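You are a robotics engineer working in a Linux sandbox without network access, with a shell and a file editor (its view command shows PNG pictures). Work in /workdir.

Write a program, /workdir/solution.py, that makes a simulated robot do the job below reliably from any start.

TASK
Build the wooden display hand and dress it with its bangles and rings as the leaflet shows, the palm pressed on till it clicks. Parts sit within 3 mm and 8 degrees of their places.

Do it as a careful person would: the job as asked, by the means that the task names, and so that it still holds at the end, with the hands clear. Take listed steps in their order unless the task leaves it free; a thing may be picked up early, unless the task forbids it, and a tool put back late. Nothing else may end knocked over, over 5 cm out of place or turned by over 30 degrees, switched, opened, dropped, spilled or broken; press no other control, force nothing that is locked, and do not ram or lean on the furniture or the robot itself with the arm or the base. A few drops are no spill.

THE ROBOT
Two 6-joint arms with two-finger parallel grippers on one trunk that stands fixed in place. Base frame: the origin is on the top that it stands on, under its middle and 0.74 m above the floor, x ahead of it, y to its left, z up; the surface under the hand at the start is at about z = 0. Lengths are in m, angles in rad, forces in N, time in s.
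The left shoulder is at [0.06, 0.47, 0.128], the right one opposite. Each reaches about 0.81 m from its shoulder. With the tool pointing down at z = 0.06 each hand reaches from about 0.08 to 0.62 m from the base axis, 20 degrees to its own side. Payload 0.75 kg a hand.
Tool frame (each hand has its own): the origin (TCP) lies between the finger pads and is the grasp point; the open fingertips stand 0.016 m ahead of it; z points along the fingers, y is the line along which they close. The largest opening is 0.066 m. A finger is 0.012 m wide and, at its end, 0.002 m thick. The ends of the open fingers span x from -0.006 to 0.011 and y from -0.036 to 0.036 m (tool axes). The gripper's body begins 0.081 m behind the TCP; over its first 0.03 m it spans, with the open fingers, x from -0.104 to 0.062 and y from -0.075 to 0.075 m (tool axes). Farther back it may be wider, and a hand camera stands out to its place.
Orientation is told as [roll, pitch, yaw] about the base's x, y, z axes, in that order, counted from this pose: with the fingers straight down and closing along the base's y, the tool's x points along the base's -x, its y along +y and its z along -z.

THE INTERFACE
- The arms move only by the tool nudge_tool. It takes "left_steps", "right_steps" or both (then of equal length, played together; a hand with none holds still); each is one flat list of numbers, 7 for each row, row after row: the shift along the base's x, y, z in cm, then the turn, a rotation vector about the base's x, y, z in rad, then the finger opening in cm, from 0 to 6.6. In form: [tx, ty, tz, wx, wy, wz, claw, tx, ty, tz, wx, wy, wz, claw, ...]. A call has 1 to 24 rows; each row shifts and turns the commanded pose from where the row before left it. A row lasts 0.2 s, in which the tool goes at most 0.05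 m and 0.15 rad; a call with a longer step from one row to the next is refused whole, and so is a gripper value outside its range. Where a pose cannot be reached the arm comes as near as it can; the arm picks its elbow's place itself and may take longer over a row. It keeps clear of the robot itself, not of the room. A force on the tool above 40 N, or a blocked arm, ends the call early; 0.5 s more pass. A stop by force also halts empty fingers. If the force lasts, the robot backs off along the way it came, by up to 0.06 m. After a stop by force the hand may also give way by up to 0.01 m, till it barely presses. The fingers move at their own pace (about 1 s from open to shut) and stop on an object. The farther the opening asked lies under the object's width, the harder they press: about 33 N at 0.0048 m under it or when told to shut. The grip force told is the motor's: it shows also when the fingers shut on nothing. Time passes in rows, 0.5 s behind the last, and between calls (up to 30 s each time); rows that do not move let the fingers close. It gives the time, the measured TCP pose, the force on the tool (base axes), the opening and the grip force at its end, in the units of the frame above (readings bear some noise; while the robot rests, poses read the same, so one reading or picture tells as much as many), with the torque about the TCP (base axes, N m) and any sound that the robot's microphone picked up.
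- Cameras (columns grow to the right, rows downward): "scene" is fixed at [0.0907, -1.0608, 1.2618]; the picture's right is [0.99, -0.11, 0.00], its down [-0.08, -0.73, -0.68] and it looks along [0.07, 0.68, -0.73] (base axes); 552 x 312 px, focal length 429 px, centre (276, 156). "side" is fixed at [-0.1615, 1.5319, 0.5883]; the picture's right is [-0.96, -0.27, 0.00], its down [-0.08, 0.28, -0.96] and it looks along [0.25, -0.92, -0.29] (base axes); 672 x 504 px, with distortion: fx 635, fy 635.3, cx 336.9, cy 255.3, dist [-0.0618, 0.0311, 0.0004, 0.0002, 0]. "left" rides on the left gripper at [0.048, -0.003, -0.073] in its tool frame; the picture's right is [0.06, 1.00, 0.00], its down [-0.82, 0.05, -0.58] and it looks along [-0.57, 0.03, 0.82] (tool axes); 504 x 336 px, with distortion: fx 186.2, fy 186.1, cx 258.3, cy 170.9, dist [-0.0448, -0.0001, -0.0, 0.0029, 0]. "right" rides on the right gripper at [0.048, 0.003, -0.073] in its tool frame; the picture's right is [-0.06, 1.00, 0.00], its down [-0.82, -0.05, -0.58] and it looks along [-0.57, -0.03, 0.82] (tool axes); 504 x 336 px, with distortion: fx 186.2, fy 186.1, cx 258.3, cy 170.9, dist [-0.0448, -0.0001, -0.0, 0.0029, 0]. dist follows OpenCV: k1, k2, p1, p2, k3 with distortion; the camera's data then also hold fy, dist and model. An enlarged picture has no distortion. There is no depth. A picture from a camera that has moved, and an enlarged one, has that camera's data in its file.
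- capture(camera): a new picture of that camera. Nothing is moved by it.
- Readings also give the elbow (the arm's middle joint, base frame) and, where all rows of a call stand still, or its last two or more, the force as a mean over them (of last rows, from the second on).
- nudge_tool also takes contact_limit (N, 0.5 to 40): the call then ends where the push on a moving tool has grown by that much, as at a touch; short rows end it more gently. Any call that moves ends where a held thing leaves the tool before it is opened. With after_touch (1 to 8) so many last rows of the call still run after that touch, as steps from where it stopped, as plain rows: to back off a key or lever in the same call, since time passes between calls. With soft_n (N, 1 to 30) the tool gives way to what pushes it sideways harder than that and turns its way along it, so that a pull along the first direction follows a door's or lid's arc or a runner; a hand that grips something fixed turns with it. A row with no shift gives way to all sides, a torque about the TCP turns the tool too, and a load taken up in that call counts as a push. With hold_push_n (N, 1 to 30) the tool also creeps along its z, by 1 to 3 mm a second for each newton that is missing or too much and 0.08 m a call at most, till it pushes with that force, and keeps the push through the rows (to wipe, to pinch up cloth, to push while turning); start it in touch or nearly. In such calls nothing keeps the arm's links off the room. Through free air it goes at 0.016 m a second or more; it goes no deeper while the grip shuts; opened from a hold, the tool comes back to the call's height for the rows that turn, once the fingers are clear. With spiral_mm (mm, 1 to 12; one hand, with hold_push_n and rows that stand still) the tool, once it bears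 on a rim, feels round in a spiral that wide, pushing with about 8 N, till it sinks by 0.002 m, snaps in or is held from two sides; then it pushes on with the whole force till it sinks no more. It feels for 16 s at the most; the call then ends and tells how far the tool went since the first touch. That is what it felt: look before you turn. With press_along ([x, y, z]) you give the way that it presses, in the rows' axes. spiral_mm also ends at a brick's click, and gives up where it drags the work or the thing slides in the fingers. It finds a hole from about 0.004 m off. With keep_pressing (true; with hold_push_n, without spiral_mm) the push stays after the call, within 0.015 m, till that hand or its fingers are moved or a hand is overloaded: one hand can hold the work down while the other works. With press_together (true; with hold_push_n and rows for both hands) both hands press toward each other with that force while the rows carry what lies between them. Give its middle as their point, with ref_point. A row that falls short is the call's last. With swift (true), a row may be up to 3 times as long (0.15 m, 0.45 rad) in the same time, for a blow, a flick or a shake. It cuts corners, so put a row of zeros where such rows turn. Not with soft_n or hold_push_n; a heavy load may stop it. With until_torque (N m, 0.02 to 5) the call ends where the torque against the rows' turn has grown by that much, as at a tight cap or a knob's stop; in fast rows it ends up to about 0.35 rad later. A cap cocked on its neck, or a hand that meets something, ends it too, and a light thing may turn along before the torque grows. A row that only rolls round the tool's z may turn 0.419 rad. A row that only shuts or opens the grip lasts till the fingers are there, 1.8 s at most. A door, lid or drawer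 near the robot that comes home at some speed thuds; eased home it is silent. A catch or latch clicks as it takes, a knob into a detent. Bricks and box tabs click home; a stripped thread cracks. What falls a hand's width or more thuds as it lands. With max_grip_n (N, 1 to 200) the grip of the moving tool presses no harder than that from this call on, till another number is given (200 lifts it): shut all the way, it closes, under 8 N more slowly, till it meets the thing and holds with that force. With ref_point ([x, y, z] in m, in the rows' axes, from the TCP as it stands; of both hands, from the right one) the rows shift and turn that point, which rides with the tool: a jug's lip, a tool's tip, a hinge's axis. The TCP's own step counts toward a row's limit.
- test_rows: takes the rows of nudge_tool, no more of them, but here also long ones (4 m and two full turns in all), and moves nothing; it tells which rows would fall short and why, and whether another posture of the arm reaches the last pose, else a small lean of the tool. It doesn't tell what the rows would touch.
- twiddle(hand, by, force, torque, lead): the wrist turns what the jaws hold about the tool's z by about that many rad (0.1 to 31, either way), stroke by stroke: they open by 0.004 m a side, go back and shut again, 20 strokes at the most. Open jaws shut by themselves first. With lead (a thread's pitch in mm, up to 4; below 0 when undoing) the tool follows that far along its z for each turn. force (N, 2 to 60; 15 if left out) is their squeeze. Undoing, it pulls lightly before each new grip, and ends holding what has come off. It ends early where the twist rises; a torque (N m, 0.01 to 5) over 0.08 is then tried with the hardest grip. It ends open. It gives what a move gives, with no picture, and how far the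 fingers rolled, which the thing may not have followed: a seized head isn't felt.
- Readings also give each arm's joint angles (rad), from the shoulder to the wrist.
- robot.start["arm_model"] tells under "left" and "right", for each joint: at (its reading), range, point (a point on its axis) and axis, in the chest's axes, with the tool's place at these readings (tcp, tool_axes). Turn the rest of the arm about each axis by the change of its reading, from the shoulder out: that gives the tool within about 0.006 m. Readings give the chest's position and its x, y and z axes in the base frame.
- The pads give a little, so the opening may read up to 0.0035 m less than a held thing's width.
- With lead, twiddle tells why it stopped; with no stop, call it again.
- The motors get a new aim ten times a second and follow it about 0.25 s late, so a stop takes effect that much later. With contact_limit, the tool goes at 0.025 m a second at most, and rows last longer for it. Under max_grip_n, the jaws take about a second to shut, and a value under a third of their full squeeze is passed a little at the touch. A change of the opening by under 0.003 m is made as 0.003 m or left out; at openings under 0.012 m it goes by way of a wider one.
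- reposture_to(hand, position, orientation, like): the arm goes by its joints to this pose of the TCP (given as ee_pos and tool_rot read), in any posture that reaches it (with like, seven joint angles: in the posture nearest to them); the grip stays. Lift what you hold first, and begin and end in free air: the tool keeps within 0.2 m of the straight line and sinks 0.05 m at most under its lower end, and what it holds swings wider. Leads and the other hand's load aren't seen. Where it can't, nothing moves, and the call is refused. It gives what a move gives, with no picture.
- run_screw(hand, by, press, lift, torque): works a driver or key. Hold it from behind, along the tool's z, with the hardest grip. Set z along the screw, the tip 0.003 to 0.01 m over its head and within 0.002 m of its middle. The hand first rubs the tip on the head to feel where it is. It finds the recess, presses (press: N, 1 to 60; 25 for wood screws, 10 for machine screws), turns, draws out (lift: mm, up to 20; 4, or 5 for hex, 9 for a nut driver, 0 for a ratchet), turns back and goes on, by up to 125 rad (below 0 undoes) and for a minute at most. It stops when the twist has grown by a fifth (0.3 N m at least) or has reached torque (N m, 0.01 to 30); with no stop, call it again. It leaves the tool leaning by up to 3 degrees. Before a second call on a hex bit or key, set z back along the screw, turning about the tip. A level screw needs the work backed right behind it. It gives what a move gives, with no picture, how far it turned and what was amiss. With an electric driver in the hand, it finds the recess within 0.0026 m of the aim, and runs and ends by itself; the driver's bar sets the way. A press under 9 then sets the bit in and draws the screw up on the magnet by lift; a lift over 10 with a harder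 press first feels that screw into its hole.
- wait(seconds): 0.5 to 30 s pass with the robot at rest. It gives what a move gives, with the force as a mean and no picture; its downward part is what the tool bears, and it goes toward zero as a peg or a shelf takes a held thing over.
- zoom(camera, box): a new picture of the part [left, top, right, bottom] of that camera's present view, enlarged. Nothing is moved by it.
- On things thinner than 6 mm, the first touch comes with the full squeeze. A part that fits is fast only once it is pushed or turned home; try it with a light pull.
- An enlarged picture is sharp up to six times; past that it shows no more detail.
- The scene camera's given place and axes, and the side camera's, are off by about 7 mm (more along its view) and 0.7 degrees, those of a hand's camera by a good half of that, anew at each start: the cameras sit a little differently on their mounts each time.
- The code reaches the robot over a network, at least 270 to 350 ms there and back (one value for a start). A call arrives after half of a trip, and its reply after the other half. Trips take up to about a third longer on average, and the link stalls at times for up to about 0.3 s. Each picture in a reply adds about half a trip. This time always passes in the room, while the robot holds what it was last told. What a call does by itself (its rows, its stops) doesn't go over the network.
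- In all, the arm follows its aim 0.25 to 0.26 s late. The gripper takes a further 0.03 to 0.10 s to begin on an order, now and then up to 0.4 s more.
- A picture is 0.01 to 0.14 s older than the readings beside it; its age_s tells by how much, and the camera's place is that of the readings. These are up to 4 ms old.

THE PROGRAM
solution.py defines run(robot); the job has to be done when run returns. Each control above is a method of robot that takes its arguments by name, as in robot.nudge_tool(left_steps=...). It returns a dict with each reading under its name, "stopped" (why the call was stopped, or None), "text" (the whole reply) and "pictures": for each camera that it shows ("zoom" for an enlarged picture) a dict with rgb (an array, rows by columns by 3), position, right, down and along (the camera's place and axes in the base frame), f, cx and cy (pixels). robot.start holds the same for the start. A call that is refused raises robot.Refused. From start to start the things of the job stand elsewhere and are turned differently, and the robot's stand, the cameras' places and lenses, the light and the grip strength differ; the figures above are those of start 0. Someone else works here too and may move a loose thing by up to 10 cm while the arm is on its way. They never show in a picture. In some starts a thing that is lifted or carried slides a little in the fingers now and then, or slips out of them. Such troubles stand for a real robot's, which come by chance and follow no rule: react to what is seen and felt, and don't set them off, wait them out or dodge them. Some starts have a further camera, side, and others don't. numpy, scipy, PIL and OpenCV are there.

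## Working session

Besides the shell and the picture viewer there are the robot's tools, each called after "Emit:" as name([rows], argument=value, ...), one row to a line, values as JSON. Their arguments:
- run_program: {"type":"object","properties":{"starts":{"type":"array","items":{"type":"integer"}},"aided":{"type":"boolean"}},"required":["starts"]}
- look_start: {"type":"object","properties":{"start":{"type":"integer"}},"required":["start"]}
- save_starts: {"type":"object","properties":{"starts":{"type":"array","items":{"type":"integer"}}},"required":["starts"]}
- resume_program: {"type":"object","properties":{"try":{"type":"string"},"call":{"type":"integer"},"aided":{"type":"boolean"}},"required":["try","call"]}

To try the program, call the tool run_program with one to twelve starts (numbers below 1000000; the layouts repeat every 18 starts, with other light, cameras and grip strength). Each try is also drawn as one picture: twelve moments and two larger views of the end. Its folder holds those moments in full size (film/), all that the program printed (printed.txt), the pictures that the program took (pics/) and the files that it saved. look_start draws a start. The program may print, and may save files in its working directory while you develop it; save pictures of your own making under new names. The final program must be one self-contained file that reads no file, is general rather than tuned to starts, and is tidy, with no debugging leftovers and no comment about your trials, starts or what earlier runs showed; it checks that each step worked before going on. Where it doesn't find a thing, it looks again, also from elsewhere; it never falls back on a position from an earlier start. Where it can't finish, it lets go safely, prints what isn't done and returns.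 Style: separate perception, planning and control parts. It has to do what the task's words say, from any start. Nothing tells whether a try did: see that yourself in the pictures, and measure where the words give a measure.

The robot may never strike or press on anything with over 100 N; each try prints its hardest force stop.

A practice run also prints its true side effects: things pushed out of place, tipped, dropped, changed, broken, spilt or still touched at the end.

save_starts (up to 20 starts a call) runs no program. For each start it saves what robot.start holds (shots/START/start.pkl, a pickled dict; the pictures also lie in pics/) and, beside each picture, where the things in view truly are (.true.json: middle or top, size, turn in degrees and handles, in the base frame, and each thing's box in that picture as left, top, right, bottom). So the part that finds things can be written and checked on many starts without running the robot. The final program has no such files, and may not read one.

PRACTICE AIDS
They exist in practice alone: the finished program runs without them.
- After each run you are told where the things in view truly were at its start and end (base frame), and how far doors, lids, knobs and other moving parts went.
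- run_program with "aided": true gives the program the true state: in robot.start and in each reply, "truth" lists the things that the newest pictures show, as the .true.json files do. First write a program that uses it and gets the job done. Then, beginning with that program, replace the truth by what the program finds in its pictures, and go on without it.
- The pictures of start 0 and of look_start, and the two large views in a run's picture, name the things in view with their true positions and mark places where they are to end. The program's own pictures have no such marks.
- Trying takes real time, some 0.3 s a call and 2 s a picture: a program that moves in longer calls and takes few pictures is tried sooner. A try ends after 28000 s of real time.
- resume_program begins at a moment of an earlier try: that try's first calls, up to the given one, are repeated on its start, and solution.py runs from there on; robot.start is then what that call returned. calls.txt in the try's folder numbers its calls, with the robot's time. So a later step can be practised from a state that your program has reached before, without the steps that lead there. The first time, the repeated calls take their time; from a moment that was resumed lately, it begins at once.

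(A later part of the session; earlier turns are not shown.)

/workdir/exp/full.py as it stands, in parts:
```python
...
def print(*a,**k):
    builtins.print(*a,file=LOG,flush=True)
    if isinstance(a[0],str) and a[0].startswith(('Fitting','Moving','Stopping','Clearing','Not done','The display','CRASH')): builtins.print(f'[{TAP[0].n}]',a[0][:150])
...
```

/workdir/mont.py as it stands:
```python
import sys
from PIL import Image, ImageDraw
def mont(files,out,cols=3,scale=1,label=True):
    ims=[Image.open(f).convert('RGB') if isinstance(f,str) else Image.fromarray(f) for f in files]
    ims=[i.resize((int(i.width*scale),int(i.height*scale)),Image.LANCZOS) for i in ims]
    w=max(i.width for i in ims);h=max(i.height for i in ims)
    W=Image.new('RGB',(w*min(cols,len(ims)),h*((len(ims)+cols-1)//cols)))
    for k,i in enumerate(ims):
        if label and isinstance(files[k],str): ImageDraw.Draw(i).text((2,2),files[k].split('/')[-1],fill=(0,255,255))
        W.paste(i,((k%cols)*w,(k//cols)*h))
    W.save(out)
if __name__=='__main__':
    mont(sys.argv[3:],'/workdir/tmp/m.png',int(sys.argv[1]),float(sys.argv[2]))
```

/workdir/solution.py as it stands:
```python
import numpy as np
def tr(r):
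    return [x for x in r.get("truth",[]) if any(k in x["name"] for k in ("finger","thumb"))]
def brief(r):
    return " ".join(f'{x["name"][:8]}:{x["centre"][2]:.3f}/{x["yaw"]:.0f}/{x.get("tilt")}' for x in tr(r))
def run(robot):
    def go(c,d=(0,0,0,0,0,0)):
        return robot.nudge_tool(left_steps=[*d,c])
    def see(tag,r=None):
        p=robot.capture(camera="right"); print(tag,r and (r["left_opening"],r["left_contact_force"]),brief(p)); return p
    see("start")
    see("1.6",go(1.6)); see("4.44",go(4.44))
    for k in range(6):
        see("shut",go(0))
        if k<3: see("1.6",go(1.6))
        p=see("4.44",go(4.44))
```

Emit:
resume_program(try="033_start237", call=461, aided=true)

```text
start 237: the program ran to its end; ended at 782 s after 35 calls; force stops 0; side effects: none; picture: runs/037_start237/film.png
truly, at the start (base frame, m): display foot middle [0.137, 0.081, 0.06], turned -85.0 degrees; wooden wrist middle [0.009, -0.197, 0.038], turned -32.0 degrees; resin bangle middle [0.122, -0.268, 0.008], turned 136.0 degrees; resin bangle middle [0.294, 0.079, 0.008], turned 52.0 degrees; resin bangle middle [0.248, -0.265, 0.008], turned -51.0 degrees; wooden thumb middle [0.0, 0.23, 0.032], turned 144.0 degrees; medium wooden finger middle [0.325, 0.372, 0.049], turned -119.0 degrees; long wooden finger middle [0.284, 0.297, 0.056], turned -119.0 degrees; medium wooden finger middle [0.243, 0.221, 0.049], turned -119.0 degrees; short wooden finger middle [0.305, 0.334, 0.041], turned -119.0 degrees; band ring middle [0.232, 0.325, 0.023], turned -119.0 degrees; band ring middle [0.199, 0.264, 0.023], turned -119.0 degrees; band ring middle [0.266, 0.386, 0.023], turned -119.0 degrees; wooden palm middle [0.14, -0.067, 0.015],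 turned 163.0 degrees; peg board middle [0.255, 0.313, 0.012], turned -119.0 degrees; leaflet middle [0.501, 0.254, 0.133], turned -99.0 degrees
truly, at the end (base frame, m): display foot middle [0.112, 0.136, 0.06], turned -174.0 degrees; wooden wrist middle [0.111, 0.136, 0.058], turned -4.0 degrees; resin bangle middle [0.111, 0.136, 0.028], turned -121.0 degrees; resin bangle middle [0.11, 0.135, 0.043], turned 93.0 degrees; resin bangle middle [0.111, 0.137, 0.058], turned 49.0 degrees; wooden thumb middle [0.185, 0.142, 0.172], turned 179.0 degrees; medium wooden finger middle [0.146, 0.139, 0.211], turned -136.0 degrees; long wooden finger middle [0.123, 0.137, 0.221], turned -55.0 degrees; medium wooden finger middle [0.1, 0.135, 0.211], turned -49.0 degrees; short wooden finger middle [0.078, 0.134, 0.2], turned -127.0 degrees; band ring middle [0.232, 0.326, 0.023], turned -119.0 degrees; band ring middle [0.198, 0.264, 0.023], turned -119.0 degrees; band ring middle [0.265, 0.387, 0.023], turned -119.0 degrees; wooden palm middle [0.126, 0.137, 0.141], turned -175.0 degrees; peg board middle [0.254, 0.314, 0.012], turned -119.0 degrees
start None wooden t:0.172/174/29 medium w:0.211/-129/0 long woo:0.221/-43/0 medium w:0.211/-38/0 short wo:0.200/-133/4
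1.6 (0.0164, [-1.7, -4.4, 2.6]) wooden t:0.172/179/28 medium w:0.211/-136/0 long woo:0.221/-55/0 medium w:0.211/-49/0 short wo:0.200/-122/0
4.44 (0.0444, [1.4, 0.0, 0.5]) wooden t:0.172/179/28 medium w:0.211/-136/0 long woo:0.221/-55/0 medium w:0.211/-49/0 short wo:0.200/-122/0
shut (0.0124, [0.4, -2.7, 0.1]) wooden t:0.172/179/28 medium w:0.211/-136/0 long woo:0.221/-55/0 medium w:0.211/-49/0 short wo:0.200/-124/1
1.6 (0.0156, [0.3, -3.0, 1.5]) wooden t:0.172/179/28 medium w:0.211/-136/0 long woo:0.221/-55/0 medium w:0.211/-49/0 short wo:0.200/-124/0
4.44 (0.0444, [-0.1, -1.7, 1.6]) wooden t:0.172/179/28 medium w:0.211/-136/0 long woo:0.221/-55/0 medium w:0.211/-49/0 short wo:0.200/-124/0
shut (0.0124, [0.0, -3.0, 0.2]) wooden t:0.172/179/28 medium w:0.211/-136/0 long woo:0.221/-55/0 medium w:0.211/-49/0 short wo:0.200/-124/1
1.6 (0.0156, [0.5, 0.1, -0.1]) wooden t:0.172/179/28 medium w:0.211/-136/0 long woo:0.221/-55/0 medium w:0.211/-49/0 short wo:0.200/-124/0
4.44 (0.0444, [-0.8, -1.2, 0.2]) wooden t:0.172/179/28 medium w:0.211/-136/0 long woo:0.221/-55/0 medium w:0.211/-49/0 short wo:0.200/-124/0
shut (0.0124, [0.8, 2.1, -0.4]) wooden t:0.172/179/28 medium w:0.211/-136/0 long woo:0.221/-55/0 medium w:0.211/-49/0 short wo:0.200/-126/1
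1.6 (0.0164, [-1.3, -2.0, 0.6]) wooden t:0.172/179/28 medium w:0.211/-136/0 long woo:0.221/-55/0 medium w:0.211/-49/0 short wo:0.200/-126/0
4.44 (0.0444, [-0.7, -1.4, 0.6]) wooden t:0.172/179/28 medium w:0.211/-136/0 long woo:0.221/-55/0 medium w:0.211/-49/0 short wo:0.200/-126/0
shut (0.0124, [0.7, -0.8, 0.3]) wooden t:0.172/179/28 medium w:0.211/-136/0 long woo:0.221/-55/0 medium w:0.211/-49/0 short wo:0.200/-127/2
4.44 (0.0444, [-0.5, -0.8, 0.7]) wooden t:0.172/179/28 medium w:0.211/-136/0 long woo:0.221/-55/0 medium w:0.211/-49/0 short wo:0.200/-127/0
shut (0.0124, [0.0, 0.9, 0.7]) wooden t:0.172/179/28 medium w:0.211/-136/0 long woo:0.221/-55/0 medium w:0.211/-49/0 short wo:0.200/-127/2
4.44 (0.0444, [0.0, -1.8, 1.4]) wooden t:0.172/179/28 medium w:0.211/-136/0 long woo:0.221/-55/0 medium w:0.211/-49/0 short wo:0.200/-127/0
shut (0.0124, [0.0, -1.3, 0.9]) wooden t:0.172/179/28 medium w:0.211/-136/0 long woo:0.221/-55/0 medium w:0.211/-49/0 short wo:0.200/-127/2
4.44 (0.0444, [-0.4, 1.9, -1.6]) wooden t:0.172/179/28 medium w:0.211/-136/0 long woo:0.221/-55/0 medium w:0.211/-49/0 short wo:0.200/-127/0
```

```bash
cd /workdir && cat > exp/probe.py <<'E'
import numpy as np
METHODS=["unload"]*10+["soft"]*10+["small"]*10+["wide"]*10
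def tr(r):
    t=[x for x in r.get("truth",[]) if any(k in x["name"] for k in ("finger","thumb"))]
    return {round(x["centre"][0]/0.0115-6.8):x for x in t if x["centre"][2]>0.15}
def run(robot):
    def go(c,d=np.zeros(6),n=1,**o):
        return robot.nudge_tool(left_steps=[*map(float,np.array(d)/n),c]*n,**o)
    def see():
        return tr(robot.zoom(camera="right",box=[100,0,400,200]))
    a=see()
    r=go(0,(-.25,-.15,.6,0,0,0),3); print(r["left_contact_force"],see()[0].get("tilt"))
    go(4.44); b=see(); print("first",[b[k]["yaw"]-a[k]["yaw"] if k in b else None for k in a])
    for i,m in enumerate(METHODS):
        g=np.random.default_rng(i%10)
        d=np.r_[g.normal(0,.25,2),-g.uniform(.6,1.3),g.normal(0,.04,2),0]
        go(0,max_grip_n=200); r=go(0,d,3); a=see()
        if m=="unload": go(0,-d*.7,2)
        if m=="soft": go(0,max_grip_n=3)
        if m=="small": go(1.6)
        go(4.44); b=see(); go(4.44,-d*(.3 if m=="unload" else 1),2)
        print(m,r["left_contact_force"],a[0].get("tilt") if 0 in a else None,[round(b[k]["yaw"]-a[k]["yaw"]) if k in b else None for k in sorted(a)])
        if 0 not in b: break
E
cp exp/probe.py solution.py
```

```text
(no output)
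```

Emit:
resume_program(try="033_start237", call=461, aided=true)

```text
start 237: the program ran to its end; ended at 761 s after 12 calls; force stops 0; side effects: none; picture: runs/038_start237/film.png
truly, at the start (base frame, m): display foot middle [0.137, 0.081, 0.06], turned -85.0 degrees; wooden wrist middle [0.009, -0.197, 0.038], turned -32.0 degrees; resin bangle middle [0.122, -0.268, 0.008], turned 136.0 degrees; resin bangle middle [0.294, 0.079, 0.008], turned 52.0 degrees; resin bangle middle [0.248, -0.265, 0.008], turned -51.0 degrees; wooden thumb middle [0.0, 0.23, 0.032], turned 144.0 degrees; medium wooden finger middle [0.325, 0.372, 0.049], turned -119.0 degrees; long wooden finger middle [0.284, 0.297, 0.056], turned -119.0 degrees; medium wooden finger middle [0.243, 0.221, 0.049], turned -119.0 degrees; short wooden finger middle [0.305, 0.334, 0.041], turned -119.0 degrees; band ring middle [0.232, 0.325, 0.023], turned -119.0 degrees; band ring middle [0.199, 0.264, 0.023], turned -119.0 degrees; band ring middle [0.266, 0.386, 0.023], turned -119.0 degrees; wooden palm middle [0.14, -0.067, 0.015], turned 163.0 degrees; peg board middle [0.255, 0.313, 0.012], turned -119.0 degrees; leaflet middle [0.501, 0.254, 0.133], turned -99.0 degrees
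truly, at the end (base frame, m): display foot middle [0.105, 0.134, 0.06], turned 172.0 degrees; wooden wrist middle [0.105, 0.134, 0.058], turned -15.0 degrees; resin bangle middle [0.104, 0.136, 0.028], turned -133.0 degrees; resin bangle middle [0.103, 0.134, 0.043], turned 81.0 degrees; resin bangle middle [0.103, 0.134, 0.058], turned 37.0 degrees; wooden thumb middle [0.342, 0.107, 0.01], turned -104.0 degrees; medium wooden finger middle [0.139, 0.128, 0.212], turned -1.0 degrees; long wooden finger middle [0.116, 0.132, 0.222], turned 25.0 degrees; medium wooden finger middle [0.094, 0.136, 0.212], turned -33.0 degrees; short wooden finger middle [0.07, 0.134, 0.202], turned -170.0 degrees; band ring middle [0.232, 0.326, 0.023], turned -119.0 degrees; band ring middle [0.198, 0.264, 0.023], turned -119.0 degrees; band ring middle [0.265, 0.387, 0.023], turned -119.0 degrees; wooden palm middle [0.119, 0.131, 0.143], turned 170.0 degrees; peg board middle [0.254, 0.314, 0.012], turned -119.0 degrees
[0.6, 4.9, -5.9] 4
first [-224.0, 43.0, 24.0, 39.0, -23.0]
unload [-1.6, 0.4, 7.0] None [-2, -8, 38, -9]
```

```bash
cd /workdir; cat > exp/probe.py <<'E'
import numpy as np
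METHODS=["small"]*12+["soft"]*12+["wide"]*12
def tr(r):
    t=[x for x in r.get("truth",[]) if any(k in x["name"] for k in ("finger","thumb")) and x["centre"][2]>0.15]
    return sorted(t,key=lambda x:x["centre"][0])
def run(robot):
    def go(c,d=np.zeros(6),n=1,**o):
        return robot.nudge_tool(left_steps=[*map(float,np.array(d)/n),c]*n,**o)
    def see():
        return tr(robot.capture(camera="right"))
    a=see()
    r=go(0,max_grip_n=3); print(r["time"],r["left_opening"],r["left_grip_force"],see()[0]["tilt"])
    go(1.6); go(4.44); b=see(); print("first",[y["yaw"]-x["yaw"] for x,y in zip(a,b)])
    for i,m in enumerate(METHODS):
        g=np.random.default_rng(i%12)
        d=np.r_[g.normal(0,.25,2),-g.uniform(.6,1.3),g.normal(0,.04,2),0]
        go(0,max_grip_n=200); r=go(0,d,3); a=see()
        if m=="soft": go(0,max_grip_n=3)
        if m=="small": go(1.6)
        go(4.44); b=see(); go(4.44,-d,2)
        print(m,a[0].get("tilt"),[round(y["yaw"]-x["yaw"]) for x,y in zip(a,b)],end="; ")
        if "short" not in b[0]["name"]: break
E
cp exp/probe.py solution.py
```

```text
(no output)
```

Emit:
resume_program(try="033_start237", call=461, aided=true)

```text
start 237: the program ran to its end; ended at 837 s after 76 calls; force stops 1, the hardest at 40 N; side effects: none; picture: runs/039_start237/film.png
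truly, at the start (base frame, m): display foot middle [0.137, 0.081, 0.06], turned -85.0 degrees; wooden wrist middle [0.009, -0.197, 0.038], turned -32.0 degrees; resin bangle middle [0.122, -0.268, 0.008], turned 136.0 degrees; resin bangle middle [0.294, 0.079, 0.008], turned 52.0 degrees; resin bangle middle [0.248, -0.265, 0.008], turned -51.0 degrees; wooden thumb middle [0.0, 0.23, 0.032], turned 144.0 degrees; medium wooden finger middle [0.325, 0.372, 0.049], turned -119.0 degrees; long wooden finger middle [0.284, 0.297, 0.056], turned -119.0 degrees; medium wooden finger middle [0.243, 0.221, 0.049], turned -119.0 degrees; short wooden finger middle [0.305, 0.334, 0.041], turned -119.0 degrees; band ring middle [0.232, 0.325, 0.023], turned -119.0 degrees; band ring middle [0.199, 0.264, 0.023], turned -119.0 degrees; band ring middle [0.266, 0.386, 0.023], turned -119.0 degrees; wooden palm middle [0.14, -0.067, 0.015], turned 163.0 degrees; peg board middle [0.255, 0.313, 0.012], turned -119.0 degrees; leaflet middle [0.501, 0.254, 0.133], turned -99.0 degrees
truly, at the end (base frame, m): display foot middle [0.11, 0.137, 0.06], turned -176.0 degrees; wooden wrist middle [0.11, 0.139, 0.058], turned -6.0 degrees; resin bangle middle [0.11, 0.138, 0.028], turned -122.0 degrees; resin bangle middle [0.111, 0.14, 0.043], turned 96.0 degrees; resin bangle middle [0.109, 0.138, 0.058], turned 38.0 degrees; wooden thumb middle [0.219, 0.152, 0.01], turned -46.0 degrees; medium wooden finger middle [0.145, 0.139, 0.211], turned -170.0 degrees; long wooden finger middle [0.122, 0.138, 0.221], turned -60.0 degrees; medium wooden finger middle [0.099, 0.137, 0.211], turned 10.0 degrees; short wooden finger middle [0.451, -0.161, 0.007], turned -115.0 degrees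; band ring middle [0.232, 0.326, 0.023], turned -119.0 degrees; band ring middle [0.198, 0.264, 0.023], turned -119.0 degrees; band ring middle [0.265, 0.387, 0.023], turned -119.0 degrees; wooden palm middle [0.124, 0.138, 0.141], turned -177.0 degrees; peg board middle [0.254, 0.314, 0.012], turned -118.0 degrees
749.7 0.0132 4.1 4
first [52.0, 39.0, 15.0, 296.0]
small 1 [2, 0, 0, 0]; small 3 [1, 0, 0, 0]; small 2 [1, 0, 0, 0]; small 4 [0, 0, 0, 0]; small 0 [0, 0, 0, 0]; small 1 [-1, 0, 0, 0]; small 3 [36, 0, -8, -10]; small 0 [0, 0, 0, 0]; small 2 [0, 0, 0, 0]; small 2 [50, -60, -133];
```

```bash
cd /workdir; python3 -c "
import numpy as np
np.set_printoptions(precision=2,suppress=True)
for i in range(12):
    g=np.random.default_rng(i); print(i,np.r_[g.normal(0,.25,2),-g.uniform(.6,1.3),g.normal(0,.04,2),0])
"; tail -12 runs/039_start237/calls.txt | paste - - - -; ls runs/039_start237/pics | tail -8; python3 mont.py 2 1 $(ls runs/039_start237/pics/*.png | tail -2); grep -n "DIGITS\b" -A12 src/30_shapes.py | head -60
```

```text
0 [ 0.03 -0.03 -0.63  0.   -0.02  0.  ]
1 [ 0.09  0.21 -0.7  -0.05  0.04  0.  ]
2 [ 0.05 -0.13 -1.17 -0.1   0.07  0.  ]
3 [ 0.51 -0.64 -1.16 -0.02 -0.02  0.  ]
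4 [-0.16 -0.04 -1.28  0.03 -0.07  0.  ]
5 [-0.2  -0.33 -0.96  0.02  0.05  0.  ]
6 [ 0.26  0.44 -0.86 -0.01  0.04  0.  ]
7 [ 0.    0.07 -1.14 -0.04 -0.02  0.  ]
8 [-0.43 -0.33 -0.82 -0.01 -0.09  0.  ]
9 [-0.2   0.06 -1.02  0.03  0.05  0.  ]
10 [-0.28 -0.18 -1.18  0.01 -0.01  0.  ]
11 [ 0.01  0.34 -1.02 -0.02 -0.01  0.  ]
526 823.3 s capture	527 825.8 s nudge_tool	528 827.3 s nudge_tool	529 827.6 s capture
530 828.9 s nudge_tool	531 830.4 s nudge_tool	532 831.8 s nudge_tool	533 832.1 s capture
534 833.8 s nudge_tool	535 834.8 s nudge_tool	536 835.1 s capture	537 836.5 s nudge_tool
578_right.json
578_right.png
582_right.json
582_right.png
586_right.json
586_right.png
589_right.json
589_right.png
86:DIGITS = {"thumb": (10, 50, [0.5]), "index": (7.9, 66, [0.41, 0.7]), "middle": (7.9, 80, [0.41, 0.7]),
87-          "third": (7.9, 66, [0.41, 0.7]), "little": (7, 50, [0.41, 0.7])}
88-
89-
90-def digit_shape(radius, length, joints):
91-    """A finger with its origin where the peg meets the body."""
92-    profile = [(0, -PEG), (3, -PEG), (4, 1 - PEG), (4, 0), (radius, 0)]
93-    for joint in joints:
94-        r, z = radius * (1 - 0.07 * joint), joint * length
95-        profile += [(r, z - 0.035 * length), (0.86 * r, z - 0.015 * length), (0.86 * r, z + 0.015 * length),
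96-                    (r - 0.1, z + 0.035 * length)]
97-    profile += [(radius * r, length - radius * z) for r, z in
98-                ((0.91, 1.1), (0.83, 0.68), (0.65, 0.3), (0.35, 0), (0, 0))]
--
131:DIGIT_SHAPES = {name: digit_shape(*size) for name, size in DIGITS.items()}
132-JAW_TIP, JAW_X = 16, 4.1
133-TIP = np.array([JAW_X, 0, JAW_TIP]) * MM
134-
135-
136-def jaw_section(back):
137-    """Least and greatest x, inner face and thickness of a jaw, this far behind its tip."""
138-    return (max(JAW_X - 5.2 - 0.4 * back, -28), JAW_X + 5.2 + 0.195 * back + max(back - 52, 0) * 0.4,
139-            0.1 * back - 0.1, min(1.3 + 0.37 * back, 19))
140-
141-
142-def jaws_shape(opening, backs):
143-    lofts = []
```

View /workdir/tmp/m.png

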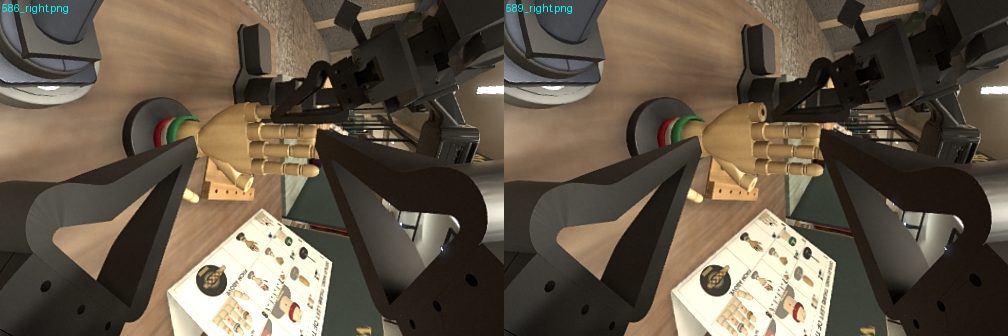

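```bash
cd /workdir && cat > exp/probe.py <<'E'
import numpy as np
def tr(r):
    t=[x for x in r.get("truth",[]) if any(k in x["name"] for k in ("finger","thumb")) and x["centre"][2]>0.15]
    return sorted(t,key=lambda x:x["centre"][0])
def run(robot):
    def go(c,d=np.zeros(6),n=1,**o):
        return robot.nudge_tool(left_steps=[*map(float,np.array(d)/n),c]*n,**o)
    def see():
        return tr(robot.capture(camera="right"))
    go(1.6); see(); go(1.9); see(); go(2.4); see(); go(4.44)
    for i in range(30):
        g=np.random.default_rng(i)
        d=np.r_[g.normal(0,.25,2),g.uniform(1.0,1.3),g.normal(0,.04,2),0]
        go(0,max_grip_n=200); go(0,d*(0,0,1,0,0,0),3); r=go(0,d*(1,1,0,1,1,1),2); a=see()
        go(4.44); b=see(); go(4.44,-d,2)
        print(i,round(a[0]["centre"][2]*1e3-200),a[0].get("tilt"),round(b[0]["centre"][2]*1e3-200),[round(y["yaw"]-x["yaw"]) for x,y in zip(a,b)],end="; ")
        if "short" not in b[0]["name"]: break
E
cp exp/probe.py solution.py
```

```text
(no output)
```

Emit:
resume_program(try="033_start237", call=461, aided=true)

```text
start 237: the program ran to its end; ended at 1004 s after 217 calls; force stops 0; side effects: none; picture: runs/040_start237/film.png
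truly, at the start (base frame, m): display foot middle [0.137, 0.081, 0.06], turned -85.0 degrees; wooden wrist middle [0.009, -0.197, 0.038], turned -32.0 degrees; resin bangle middle [0.122, -0.268, 0.008], turned 136.0 degrees; resin bangle middle [0.294, 0.079, 0.008], turned 52.0 degrees; resin bangle middle [0.248, -0.265, 0.008], turned -51.0 degrees; wooden thumb middle [0.0, 0.23, 0.032], turned 144.0 degrees; medium wooden finger middle [0.325, 0.372, 0.049], turned -119.0 degrees; long wooden finger middle [0.284, 0.297, 0.056], turned -119.0 degrees; medium wooden finger middle [0.243, 0.221, 0.049], turned -119.0 degrees; short wooden finger middle [0.305, 0.334, 0.041], turned -119.0 degrees; band ring middle [0.232, 0.325, 0.023], turned -119.0 degrees; band ring middle [0.199, 0.264, 0.023], turned -119.0 degrees; band ring middle [0.266, 0.386, 0.023], turned -119.0 degrees; wooden palm middle [0.14, -0.067, 0.015], turned 163.0 degrees; peg board middle [0.255, 0.313, 0.012], turned -119.0 degrees; leaflet middle [0.501, 0.254, 0.133], turned -99.0 degrees
truly, at the end (base frame, m): display foot middle [0.09, 0.139, 0.06], turned 180.0 degrees; wooden wrist middle [0.09, 0.138, 0.058], turned -9.0 degrees; resin bangle middle [0.089, 0.139, 0.028], turned -126.0 degrees; resin bangle middle [0.089, 0.137, 0.043], turned 89.0 degrees; resin bangle middle [0.09, 0.137, 0.058], turned 45.0 degrees; wooden thumb middle [0.067, -0.339, 0.009], turned -150.0 degrees; medium wooden finger middle [0.125, 0.137, 0.211], turned -143.0 degrees; long wooden finger middle [0.11, 0.239, 0.008], turned 90.0 degrees; medium wooden finger middle [0.189, 0.321, 0.008], turned -30.0 degrees; short wooden finger middle [0.056, 0.133, 0.2], turned -142.0 degrees;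 band ring middle [0.232, 0.326, 0.023], turned -119.0 degrees; band ring middle [0.198, 0.264, 0.023], turned -119.0 degrees; band ring middle [0.265, 0.387, 0.023], turned -119.0 degrees; wooden palm middle [0.105, 0.138, 0.141], turned 178.0 degrees; peg board middle [0.254, 0.314, 0.012], turned -119.0 degrees; leaflet middle [0.501, 0.254, 0.133], turned -99.0 degrees
0 9 2 0 [-11, 0, 0, 0, 1]; 1 6 4 0 [4, 1, 1, 1, 0]; 2 6 2 0 [101, 36, -35, 10, -298]; 3 11 2 0 [39, -118, 85, -9, -8]; 4 11 3 0 [-153, 20, 10, -3]; 5 0 0 4 [-1, -1, -3, -2]; 6 0 0 0 [0, 0, 0]; 7 0 0 0 [1, 0, 0]; 8 0 0 0 [0, 0, 0]; 9 0 0 0 [-1, 0, 0]; 10 0 0 0 [-1, 0, 0]; 11 0 0 0 [0, 0, 0]; 12 0 0 0 [0, 0, 0]; 13 0 0 0 [-1, -3, 0]; 14 0 0 0 [0, 0, 0]; 15 0 0 0 [0, 0, 0]; 16 0 0 0 [0, 0, 0]; 17 0 0 0 [0, 0]; 18 0 0 0 [0, 0]; 19 0 0 0 [-1, 0]; 20 0 0 0 [1, 0]; 21 0 0 0 [0, 0]; 22 0 0 0 [-1, 2]; 23 0 0 0 [0, 0]; 24 0 0 0 [-1, 0]; 25 0 0 0 [-1, 0]; 26 0 0 0 [1, 0]; 27 0 0 0 [0, 0]; 28 0 0 0 [1, 0]; 29 0 0 0 [0, 0];
```

```bash
cd /workdir; cat > pat.py <<'E'
import sys,glob
for d in sorted(glob.glob(f'runs/{sys.argv[1]}_*')):
    c=[l.split() for l in open(d+'/calls.txt')]
    caps=[int(x[0]) for x in c if x[3]=='capture']
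    print(d[5:],len(c),len(caps),[b-a for a,b in zip(caps,caps[1:]+[len(c)])][-14:], caps[-3])
E
python3 pat.py 031; python3 pat.py 032; python3 pat.py 033; cat exp/full.py exp/rig.py
```

```text
031_start144 601 25 [33, 49, 36, 30, 36, 56, 35, 39, 32, 36, 39, 44, 38, 53] 466
031_start146 597 23 [26, 47, 33, 36, 37, 46, 38, 38, 36, 41, 34, 37, 49, 56] 455
031_start147 680 22 [38, 47, 40, 36, 40, 50, 57, 39, 37, 31, 41, 35, 43, 102] 500
031_start149 553 23 [7, 43, 34, 30, 31, 42, 43, 32, 41, 30, 40, 41, 40, 55] 417
031_start150 585 23 [34, 49, 40, 32, 37, 49, 37, 34, 34, 36, 32, 38, 35, 54] 458
031_start151 647 22 [35, 45, 39, 36, 35, 63, 38, 34, 42, 41, 41, 46, 49, 60] 492
031_start153 635 22 [11, 3, 37, 36, 36, 49, 67, 38, 32, 37, 39, 41, 40, 58] 496
031_start155 666 24 [48, 36, 32, 37, 53, 38, 40, 61, 34, 51, 44, 38, 37, 32] 559
031_start156 621 24 [55, 42, 38, 42, 58, 38, 38, 31, 35, 48, 46, 5, 39, 63] 514
031_start157 667 24 [36, 46, 41, 35, 35, 49, 37, 50, 34, 33, 39, 42, 38, 56] 531
031_start159 652 26 [3, 3, 37, 34, 35, 52, 35, 36, 38, 33, 35, 46, 43, 53] 510
031_start160 629 24 [44, 47, 34, 40, 31, 59, 33, 46, 30, 34, 59, 43, 34, 54] 498
032_start145 638 23 [51, 31, 34, 31, 20, 59, 44, 40, 43, 32, 36, 45, 44, 53] 496
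032_start148 624 23 [56, 42, 33, 36, 57, 35, 29, 54, 31, 42, 37, 36, 16, 51] 521
032_start152 593 21 [7, 51, 36, 36, 35, 52, 37, 55, 46, 37, 39, 44, 40, 45] 464
032_start154 632 24 [29, 41, 31, 39, 37, 46, 36, 41, 53, 38, 42, 44, 41, 44] 503
032_start158 618 27 [30, 9, 6, 35, 40, 52, 52, 33, 31, 32, 34, 38, 42, 48] 490
032_start161 585 23 [42, 32, 9, 34, 31, 55, 37, 38, 44, 36, 31, 39, 38, 48] 460
032_start2001 601 24 [5, 45, 34, 31, 35, 48, 46, 34, 42, 34, 35, 39, 35, 47] 480
032_start3002 604 25 [31, 48, 32, 31, 37, 46, 54, 37, 36, 40, 34, 40, 37, 52] 475
032_start4003 596 23 [38, 49, 33, 33, 32, 52, 40, 37, 33, 39, 40, 37, 41, 51] 467
032_start5004 259 13 [2, 8, 5, 2, 3, 3, 2, 2, 7, 40, 36, 33, 111] 79
032_start6005 635 28 [33, 42, 30, 31, 37, 58, 40, 36, 44, 45, 34, 42, 42, 47] 504
032_start7006 625 23 [31, 43, 36, 41, 38, 51, 36, 36, 32, 38, 33, 40, 40, 46] 499
033_start180 640 26 [24, 48, 36, 31, 31, 49, 31, 38, 49, 36, 55, 37, 42, 49] 512
033_start199 605 20 [36, 45, 40, 35, 39, 51, 35, 35, 50, 32, 40, 46, 37, 52] 470
033_start218 648 25 [26, 48, 39, 36, 39, 55, 34, 54, 36, 33, 44, 39, 34, 54] 521
033_start237 745 27 [31, 51, 32, 33, 38, 31, 61, 6, 50, 36, 41, 75, 6, 38] 626
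033_start256 578 24 [34, 45, 36, 36, 35, 53, 39, 31, 38, 31, 31, 37, 35, 48] 458
033_start275 593 23 [7, 44, 33, 37, 34, 49, 54, 38, 32, 33, 52, 42, 41, 48] 462
033_start294 622 25 [35, 45, 32, 37, 39, 59, 42, 48, 31, 34, 34, 41, 41, 44] 496
033_start313 656 24 [48, 10, 35, 30, 37, 65, 49, 33, 39, 35, 39, 47, 44, 50] 515
033_start332 606 21 [7, 48, 32, 31, 39, 56, 38, 54, 55, 36, 43, 48, 40, 46] 472
033_start351 620 23 [40, 48, 30, 40, 37, 54, 46, 34, 34, 33, 38, 44, 43, 53] 480
033_start370 659 27 [3, 47, 32, 32, 37, 58, 43, 43, 39, 47, 39, 41, 44, 49] 525
033_start5004 621 26 [42, 40, 7, 40, 37, 55, 45, 33, 33, 41, 38, 43, 41, 47] 490
import builtins, traceback
_mount=Job.mount; _slide=Work.slide; _survey=Scout.survey; _run=run; SAID=[]
def _m(self,name):
    print('=====',name); save(self); _mount(self,name); o=seat_offset(self.belief,name)
    print('DONE',name,o[0]/MM,round(o[1]/DEG,1),'TRUE',TAP[0].truth and tr(TN.get(name,name.split()[-1])))
def _sl(self,side,grasp,a,b):
    f=lambda T:f"{(T[:2,3]*1e3).round()} {heading(T[:3,0])/DEG:.0f}"
    print('SLIDE',side,f(a),'->',f(b),'tilt %.0f z %.0f'%(angle_between(grasp.pose[:3,2],-UP)/DEG,grasp.pose[2,3]*1e3)); _slide(self,side,grasp,a,b); print('SLID',f(self.belief.pose('foot')))
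def _su(self):
    _survey(self); print('SURVEYED',TAP[0].n,[f"{n} {(self.belief.middle(n)[:2]*1e3).round()} {heading(self.belief.pose(n)[:3,0])/DEG:.0f}" for n in self.belief.things() if not self.belief.parents[n]],sorted(round(float(v),2) for v in self.finder.redness.values()),[int(self.belief.locals[n][0,3]*1e3) for n in (*FINGERS,'gold ring','silver ring','blue ring')])
Job.mount=_m; Work.slide=_sl; Scout.survey=_su
Job.__getstate__=lambda s:{k:v for k,v in vars(s).items() if k!='troubles'}
LOG=open('log.txt','w')
def print(*a,**k):
    builtins.print(*a,file=LOG,flush=True)
    if isinstance(a[0],str) and a[0].startswith(('Fitting','Moving','Stopping','Clearing','Not done','The display','CRASH')): builtins.print(f'[{TAP[0].n}]',a[0][:150])
def run(robot):
    TAP[0]=Tap(robot)
    try: _run(TAP[0])
    except Exception as e: print(traceback.format_exc()); print('CRASH '+repr(e))
    finally: flush(); pickle.dump(MOVES,open('moves.pkl','wb'))
def wrap(a): return (a+np.pi)%(2*np.pi)-np.pi
import pickle, time, sys
np.set_printoptions(precision=1,suppress=True,linewidth=170)
_src=open('/workdir/dev.py').read()
exec(_src[_src.index('def truth_scene'):_src.index('def fit_group')])
def fmt(T): 
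    d=pose_twist(T); return f"{(d[:3]/MM).round(1)} {(d[3:]/DEG).round(1)}"
class Tap:
    """dev wrapper: counts calls, keeps truth, prints unusual reply lines"""
    def __init__(s,robot): s.r=robot; s.start=robot.start; s.Refused=robot.Refused; s.n=0; s.truth=robot.start.get('truth'); s.t=0
    def __getattr__(s,k):
        def f(**a):
            s.n+=1; r=getattr(s.r,k)(**a)
            if r.get('truth'): s.truth=r['truth']
            s.t=r.get('time',s.t)
            if k not in('zoom','capture'):
                x=[l for l in r['text'].split('\n') if not l.startswith(('time','left_','right_','chest','head pan','left joints','right joints'))]
                if x or r['stopped'] or r.get('heard'): print(f'  [{s.n}] REPLY',r['stopped'],x)
            return r
        return f
_absorb=Belief.absorb; _fitinit=Fit.__init__; _pic=Eyes.picture; TAP=[None]; SHOTS=[]
def _p(self,side,*a,**k):
    flush(); p=_pic(self,side,*a,**k); p.n=TAP[0].n; SHOTS.append((p,[])); return p
def _f(self,picture,shape,*a,**k):
    _fitinit(self,picture,shape,*a,**k); self.used=False
    if SHOTS and SHOTS[-1][0] is picture: SHOTS[-1][1].append(self)
def _a(self,name,fit):
    fit.used=True; _absorb(self,name,fit)
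_confirm=Eyes.accept
def _c(self,name,f,least):
    r=_confirm(self,name,f,least); picture=f.picture
    if f.share>0.05: print(f"    [{picture.n}] {picture.camera[0]} {name}: {'ok' if r else 'NO'} sup {f.support:.2f} sh {f.share:.2f} sur {f.surprise:.1f} d {(f.twist[:3]/MM).round(1)} -> {fmt(self.belief.locals[name])}")
    return r
_track=Eyes.track
def _t(self,picture,name):
    c=self.belief.cov.copy(); f=_track(self,picture,name)
    if not np.allclose(c,self.belief.cov,atol=1e-12): print(f'    [{picture.n}] MOVED {name}')
    return f
def flush():
    while SHOTS:
        p,fits=SHOTS.pop(); im=p.rgb.copy()
        for f in fits:
            if len(f.outline) and (f.used or len(fits)<8):
                for x,w in zip(f.outline.at(f.placed)[1],np.resize(getattr(f,'weights',[0]),len(f.outline))):
                    if p.holds(x): im[int(x[1]+.5),int(x[0]+.5)]=((0,255,255) if w>0.4 else (0,0,255)) if f.used else (255,0,255)
        cv2.imwrite(f'v{p.n:04d}.png',im[...,::-1])
Eyes.picture=_p; Fit.__init__=_f; Belief.absorb=_a; Eyes.accept=_c; Eyes.track=_t
def all_truth(robot):
    import glob; sys.path.insert(0,'/workdir'); from truth_all import things
    have=[int(d.split('/')[-1]) for d in glob.glob('/workdir/shots/*')]; T=list(robot.start['truth'])
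    same=lambda t,u:u['name']==t['name'] and norm(np.array(u['centre'])-t['centre'])<0.006
    lay=max(range(18),key=lambda s:sum(any(same(t,u) for u in T) for t in things(s)))
    for s in have:
        if s%18==lay:
            for t in things(s):
                if not any(same(t,u) for u in T): T.append(t)
    return T
def rig(robot):
    robot=TAP[0]=Tap(robot); arms={}
    for s in('left','right'): arms[s]=Arm(robot,s,arms)
    B=Belief(arms); return robot,arms,B,Eyes(robot,arms,B),Hands(arms,B)
def seed(B,truth):
    S=truth_scene(truth); flat=spread((3,3,0.1),(0.05,0.05,2))
    get=lambda n:[T for a,T,m in S if m==n]
    for k,n in (('foot','display foot'),('wrist','wooden wrist'),('palm','wooden palm'),('thumb','wooden thumb')): B.put(k,None,get(n)[0],flat)
    B.loosen('palm',spread(0.7,0.7))
    for k,T in zip(BANGLES,get('resin bangle')): B.put(k,None,T,flat)
    B.put('board',None,get('long wooden finger')[0]@pose((0,-.0335,-.022)),flat)
    for k,i in (('index',0),('little',1),('middle',2),('third',4)): B.put(k,'board',pose(np.array(BOARD_HOLES[i])*MM),spread((.4,.4,.2),(1,1,0)))
    for (k,_,_),p in zip(RINGS,BOARD_POSTS): B.put(k,'board',pose(np.array(p)*MM),spread((.5,.5,.2),.2))
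    for t in truth:
        if t['name']=='leaflet': B.put('leaflet',None,pose((*t['centre'][:2],0),rz(t['yaw']*DEG)),flat)
def tr(name):
    return [(t['centre'],t['yaw'],t['tilt']) for t in TAP[0].truth if name in t['name']]

_send=Arm.send; MOVES=[]
def _s(self,aims,**o):
    r=_send(self,aims,**o); lead=self.kin.solve(self.aim)-self.joints
    MOVES.append(dict(n=TAP[0].n,side=self.side,aim=self.aim,q=self.joints,F=self.force,leads=np.array([self.friction.lead(self.joints,k*np.ones(6)) for k in(-1,1)])))
    who=[f.name for f in __import__('traceback').extract_stack()[-6:-1] if f.name not in('follow','send','run','<module>')]
    print(f"  [{TAP[0].n}] {TAP[0].t:.0f}s {self.side[0]} {'.'.join(who[-3:])} rows {len(aims)} F {self.force} lead {(lead*1e3).round().astype(int)} op {self.opening*1e3:.1f}")
    return r
Arm.send=_s
if 'Work' in globals():
    _sight=Work.sight
    def _si(self,side,name,*a,**k):
        o0=seat_offset(self.belief,name); r=_sight(self,side,name,*a,**k); o=seat_offset(self.belief,name)
        print(f'  OFFSET {name} before {(o0[0]/MM).round(1)} now {(o[0]/MM).round(1)} tilt {o[1]/DEG:.1f} entry {SEATS[name].entry/MM:.0f}'); return r
    Work.sight=_si

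class _P(pickle.Pickler):
    def persistent_id(s,o):
        if isinstance(o,Tap): return 'robot'
        if isinstance(o,type) and globals().get(o.__name__) is o and o.__module__==Tap.__module__: return o.__name__
class _U(pickle.Unpickler):
    def persistent_load(s,k): return TAP[0] if k=='robot' else globals()[k]
def save(obj):
    flush(); _P(open(f'state{TAP[0].n}.pkl','wb')).dump((TAP[0].n,obj)); print('STATE',TAP[0].n)
def restore(robot,path):
    TAP[0]=Tap(robot); TAP[0].n,obj=_U(open(path,'rb')).load(); return TAP[0],obj

_bg=Finder.best_guess
def _b(self,picture,name,parent,guesses,*a):
    t=time.process_time(); n=len(SHOTS[-1][1]); r=_bg(self,picture,name,parent,guesses,*a); f=r[0]
    if SHOTS[-1][0] is picture: SHOTS[-1][1][n:]=[f]
    if parent!='board': print(f"    [{picture.n}] GUESS {name} x{len(guesses)} sup {f.support:.2f} sh {f.share:.2f} sur {f.surprise:.1f} score {f.score:.0f} at {fmt(self.belief.pose(picture.camera)@f.placed)} {time.process_time()-t:.1f}s")
    return r
Finder.best_guess=_b
TN={'foot':'display foot','board':'peg board','palm':'wooden palm','wrist':'wooden wrist','thumb':'wooden thumb','index':'medium','third':'medium','middle':'long','little':'short','leaflet':'leaflet','case':'case'}
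def compare(B,truth):
    out=[]
    for n in B.things():
        c=[t for t in truth if TN.get(n,n.split()[-1]) in t['name']]
        if c:
            t=min(c,key=lambda t:norm(B.middle(n)-t['centre'])); e=norm((B.middle(n)-t['centre'])[:2]) if n!='leaflet' else norm((B.pose(n)[:3,3]-t['centre'])[:2])
            y=wrap(heading(B.pose(n)[:3,0])-t['yaw']*DEG)/DEG if n in('foot','board','palm','leaflet') else 0
            out.append(f"{n[:4]} {e*1e3:.0f}"+(f"/{y:.0f}" if y else ''))
    return ' '.join(out)
```

```bash
cd /workdir && sed -n 446,459p runs/033_start256/calls.txt | paste - - - - ; python3 - <<'E'
import glob
d='runs/033_start256'
fs=sorted((f for f in glob.glob(d+'/pics/*.png')),key=lambda f:int(f.split('/')[-1].split('_')[0]))
calls=[l.split() for l in open(d+'/calls.txt')]
pc=[c for c in calls if c[3] in('capture','zoom')]; off=len(fs)-len(pc)
print([(c[0],fs[off+j].split('/')[-1]) for j,c in enumerate(pc) if 446<=int(c[0])<=459])
E
grep -h -B7 "let_go.grip" runs/032_start152/log.txt | grep -E "lower|OFFSET|let_go" | tail -27 | cut -c1-150
```

```text
446 720.9 s nudge_tool	447 722.2 s nudge_tool	448 724.0 s nudge_tool	449 724.4 s zoom
450 724.9 s zoom	451 727.5 s nudge_tool	452 727.8 s zoom	453 728.3 s zoom
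454 730.3 s nudge_tool	455 732.8 s nudge_tool	456 733.1 s zoom	457 736.9 s nudge_tool
458 737.3 s capture	459 738.0 s zoom		
[('449', '498_zoom.png'), ('450', '499_zoom.png'), ('452', '501_zoom.png'), ('453', '502_zoom.png'), ('456', '505_zoom.png'), ('458', '507_left.png'), ('459', '508_zoom.png')]
  [87] 159s r fit.let_go.grip rows 1 F [ 0.1 -0.8 -0.5] lead [  4  14  -1 -14  -7  11] op 66.1
  OFFSET red bangle before [ 0.2  0.4 55.4] now [-0.1  0.4 54.7] tilt 0.2 entry 75
  [123] 221s r fit.let_go.grip rows 1 F [-2.8 -2.  -0.4] lead [ -4   7  -6 -10  -3   8] op 11.6
  OFFSET white bangle before [ 0.5 -2.4 42.1] now [ 0.3 -2.3 42.4] tilt 0.0 entry 60
  [159] 274s r fit.let_go.grip rows 1 F [ 3.6 11.5  0. ] lead [  7 -32   6 -13 -15  15] op 11.0
  OFFSET green bangle before [ 1.7 -0.2 25.1] now [ 1.3 -0.4 24.8] tilt 0.3 entry 45
  [193] 324s r fit.let_go.grip rows 1 F [0.5 3.8 3.7] lead [  4   1   3 -16 -17  15] op 11.0
  OFFSET palm before [ 0.2 -0.4  1.7] now [ 0.4 -0.1  1.7] tilt 0.6 entry 25
  [233] 389s r fit.let_go.grip rows 1 F [ 3.1 -4.1 -0.2] lead [ 18  30   1 -19  21   4] op 52.5
  [280] 472s r fit.lower.line rows 6 F [-1.2 -4.4  3.2] lead [ 8 14 -3 -6  1  7] op 17.1
  OFFSET thumb before [ 0.4 -0.7  0.5] now [ 0.  -0.2  0.1] tilt 0.5 entry 13
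  [283] 476s r fit.let_go.grip rows 1 F [-0.8 -0.1  0.3] lead [ 8 14 -2 -6  1  7] op 49.3
  OFFSET index before [ 0.  -0.3  0.4] now [ 0.5 -0.1  0.2] tilt 0.4 entry 13
  [338] 558s l fit.let_go.grip rows 1 F [ 0.  -1.7  1.7] lead [ -3 -39  -4   4  -2   4] op 46.1
  OFFSET middle before [-0.1 -0.  -0. ] now [-0.1  0.1  0.5] tilt 1.0 entry 13
  [384] 621s l fit.let_go.grip rows 1 F [  4.6 -11.6   2.5] lead [ -2 -38  -1   5  -7  -5] op 46.1
  [418] 668s l fit.lower.line rows 3 F [  6.4 -11.5   4.3] lead [ -4 -37   3   6 -13  -9] op 14.2
  OFFSET third before [-0.3 -0.6 -0.1] now [ 0.1 -0.2  0.1] tilt 0.7 entry 13
  [421] 671s l fit.let_go.grip rows 1 F [  5.8 -11.6   2.8] lead [ -4 -35  -5   7  -4 -10] op 46.1
  OFFSET little before [-0.5 -0.3  0.9] now [-0.3 -0.6  0.2] tilt 0.4 entry 13
  [459] 725s l fit.let_go.grip rows 1 F [ 3.6 -9.1  2.9] lead [ -4 -24 -10   4   5  -9] op 44.4
  OFFSET gold ring before [ 0.  -0.2  4.9] now [1.2 0.8 4.1] tilt 1.2 entry 66
  [503] 796s r fit.let_go.grip rows 1 F [8.  8.1 2. ] lead [ 13 -29   1 -12 -19  13] op 53.4
  OFFSET silver ring before [ 0.5 -1.3  4. ] now [0.9 0.1 2.8] tilt 1.8 entry 66
  [544] 862s l fit.let_go.grip rows 1 F [ 0.4 -0.7  2.9] lead [ -1   0 -10   3   2  -2] op 53.4
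  OFFSET blue ring before [-1.4 -0.1  3.5] now [-0.6  0.2  3.4] tilt 0.6 entry 57
  [578] 914s l fit.let_go.grip rows 1 F [ 2.  -5.5 -1.9] lead [  1 -33 -15   2   9   4] op 53.9
```

```bash
cd /workdir && cat > exp/probe.py <<'E'
import numpy as np
PLAN=[("down",(1.7,2.4,4.44))]*10+[("up",(1.7,2.4,4.44))]*8+[("down",(4.44,))]*10+[("up",(4.44,))]*8
def run(robot):
    side="left" if robot.start["left_opening"]<0.02 else "right"; mate="right" if side=="left" else "left"
    def go(c,d=np.zeros(6),n=1,**o):
        return robot.nudge_tool(**{side+"_steps":[*map(float,np.array(d)/n),c]*n},**o)
    def see():
        r=robot.capture(camera=mate)["truth"]
        palm=[x for x in r if "palm" in x["name"]][0]; u=np.radians(palm["yaw"]); u=np.array([np.cos(u),np.sin(u),0])
        t=[x for x in r if any(k in x["name"] for k in ("finger","thumb")) and x["centre"][2]>0.15]
        return sorted(t,key=lambda x:-u@x["centre"])
    def spin(a,b): return max(abs((y["yaw"]-x["yaw"]+180)%360-180) for x,y in zip(a[1:],b[1:]))
    a=see(); go(1.7); see(); go(4.44); b=see(); print("first",a[0]["tilt"],spin(a,b)); home=np.array(b[0]["centre"])
    for i,(kind,steps) in enumerate(PLAN):
        g=np.random.default_rng(i%18)
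        d=np.r_[g.normal(0,.25,2),g.uniform(.7,1.0) if kind=="up" else -g.uniform(.6,1.3),g.normal(0,.04,2),0]
        go(0,max_grip_n=200); go(0,d,3); a=see(); out=[]; tilt=a[0]["tilt"]; h=round(a[0]["centre"][2]*1e3-200)
        for c in steps:
            r=go(c); b=see(); out.append(round(spin(a,b))); a=b
        print(kind,h,tilt,out,len(b),"STOP" if r["stopped"] else "",end="; ")
        if "short" not in b[0]["name"] or r["stopped"]: break
        now=np.array(b[0]["centre"]); shift=(now-home)*(100,100,0); home=now
        go(4.44,np.r_[shift,0,0,0]-d,2)
E
cp exp/probe.py solution.py
```

```text
(no output)
```

Emit:
resume_program(try="033_start256", call=451, aided=true)

```text
start 256: the program ran to its end; ended at 878 s after 144 calls; force stops 0; side effects: none; picture: runs/041_start256/film.png
truly, at the start (base frame, m): display foot middle [0.284, 0.135, 0.06], turned 26.0 degrees; wooden wrist middle [0.054, -0.096, 0.038], turned -174.0 degrees; resin bangle middle [0.239, -0.295, 0.008], turned 58.0 degrees; resin bangle middle [0.375, -0.047, 0.008], turned 154.0 degrees; resin bangle middle [0.5, -0.198, 0.008], turned 145.0 degrees; wooden thumb middle [0.346, 0.472, 0.032], turned 150.0 degrees; medium wooden finger middle [0.278, 0.473, 0.049], turned -87.0 degrees; long wooden finger middle [0.283, 0.387, 0.056], turned -87.0 degrees; medium wooden finger middle [0.288, 0.301, 0.049], turned -87.0 degrees; short wooden finger middle [0.281, 0.43, 0.041], turned -87.0 degrees; band ring middle [0.224, 0.384, 0.023], turned -87.0 degrees; band ring middle [0.228, 0.314, 0.023], turned -87.0 degrees; band ring middle [0.22, 0.454, 0.023], turned -87.0 degrees; wooden palm middle [0.076, -0.208, 0.015], turned -12.0 degrees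; peg board middle [0.25, 0.385, 0.012], turned -87.0 degrees; leaflet middle [0.633, 0.41, 0.133], turned -91.0 degrees
truly, at the end (base frame, m): display foot middle [0.266, 0.103, 0.06], turned 98.0 degrees; wooden wrist middle [0.267, 0.102, 0.058], turned -160.0 degrees; resin bangle middle [0.266, 0.103, 0.028], turned -160.0 degrees; resin bangle middle [0.265, 0.102, 0.043], turned 154.0 degrees; resin bangle middle [0.267, 0.101, 0.058], turned -155.0 degrees; wooden thumb middle [0.272, 0.03, 0.172], turned 58.0 degrees; medium wooden finger middle [0.269, 0.068, 0.211], turned -143.0 degrees; long wooden finger middle [0.267, 0.091, 0.221], turned -69.0 degrees; medium wooden finger middle [0.266, 0.114, 0.211], turned -147.0 degrees; short wooden finger middle [0.254, 0.22, 0.007], turned 10.0 degrees; band ring middle [0.224, 0.384, 0.023], turned -87.0 degrees; band ring middle [0.228, 0.314, 0.023], turned -87.0 degrees; band ring middle [0.22, 0.454, 0.023], turned -87.0 degrees; wooden palm middle [0.268, 0.089, 0.141], turned 94.0 degrees; peg board middle [0.249, 0.386, 0.012], turned -87.0 degrees
first 0 0.0
down 0 0 [1, 0, 0] 5 ; down 0 2 [0, 0, 0] 5 ; down 1 4 [18, 0, 0] 5 ; down 3 6 [14, 0, 0] 5 ; down 0 3 [0, 0, 0] 5 ; down 0 1 [0, 0, 0] 5 ; down 0 1 [0, 0, 0] 5 ; down 0 2 [0, 0, 0] 5 ; down 0 5 [138, 0, 0] 5 ; down 0 1 [0, 0, 0] 5 ; up 3 2 [0, 0, 0] 5 ; up 1 1 [0, 0, 0] 5 ; up 0 4 [0, 0, 0] 5 ; up 15 3 [0, 159, 0] 4 ;
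```

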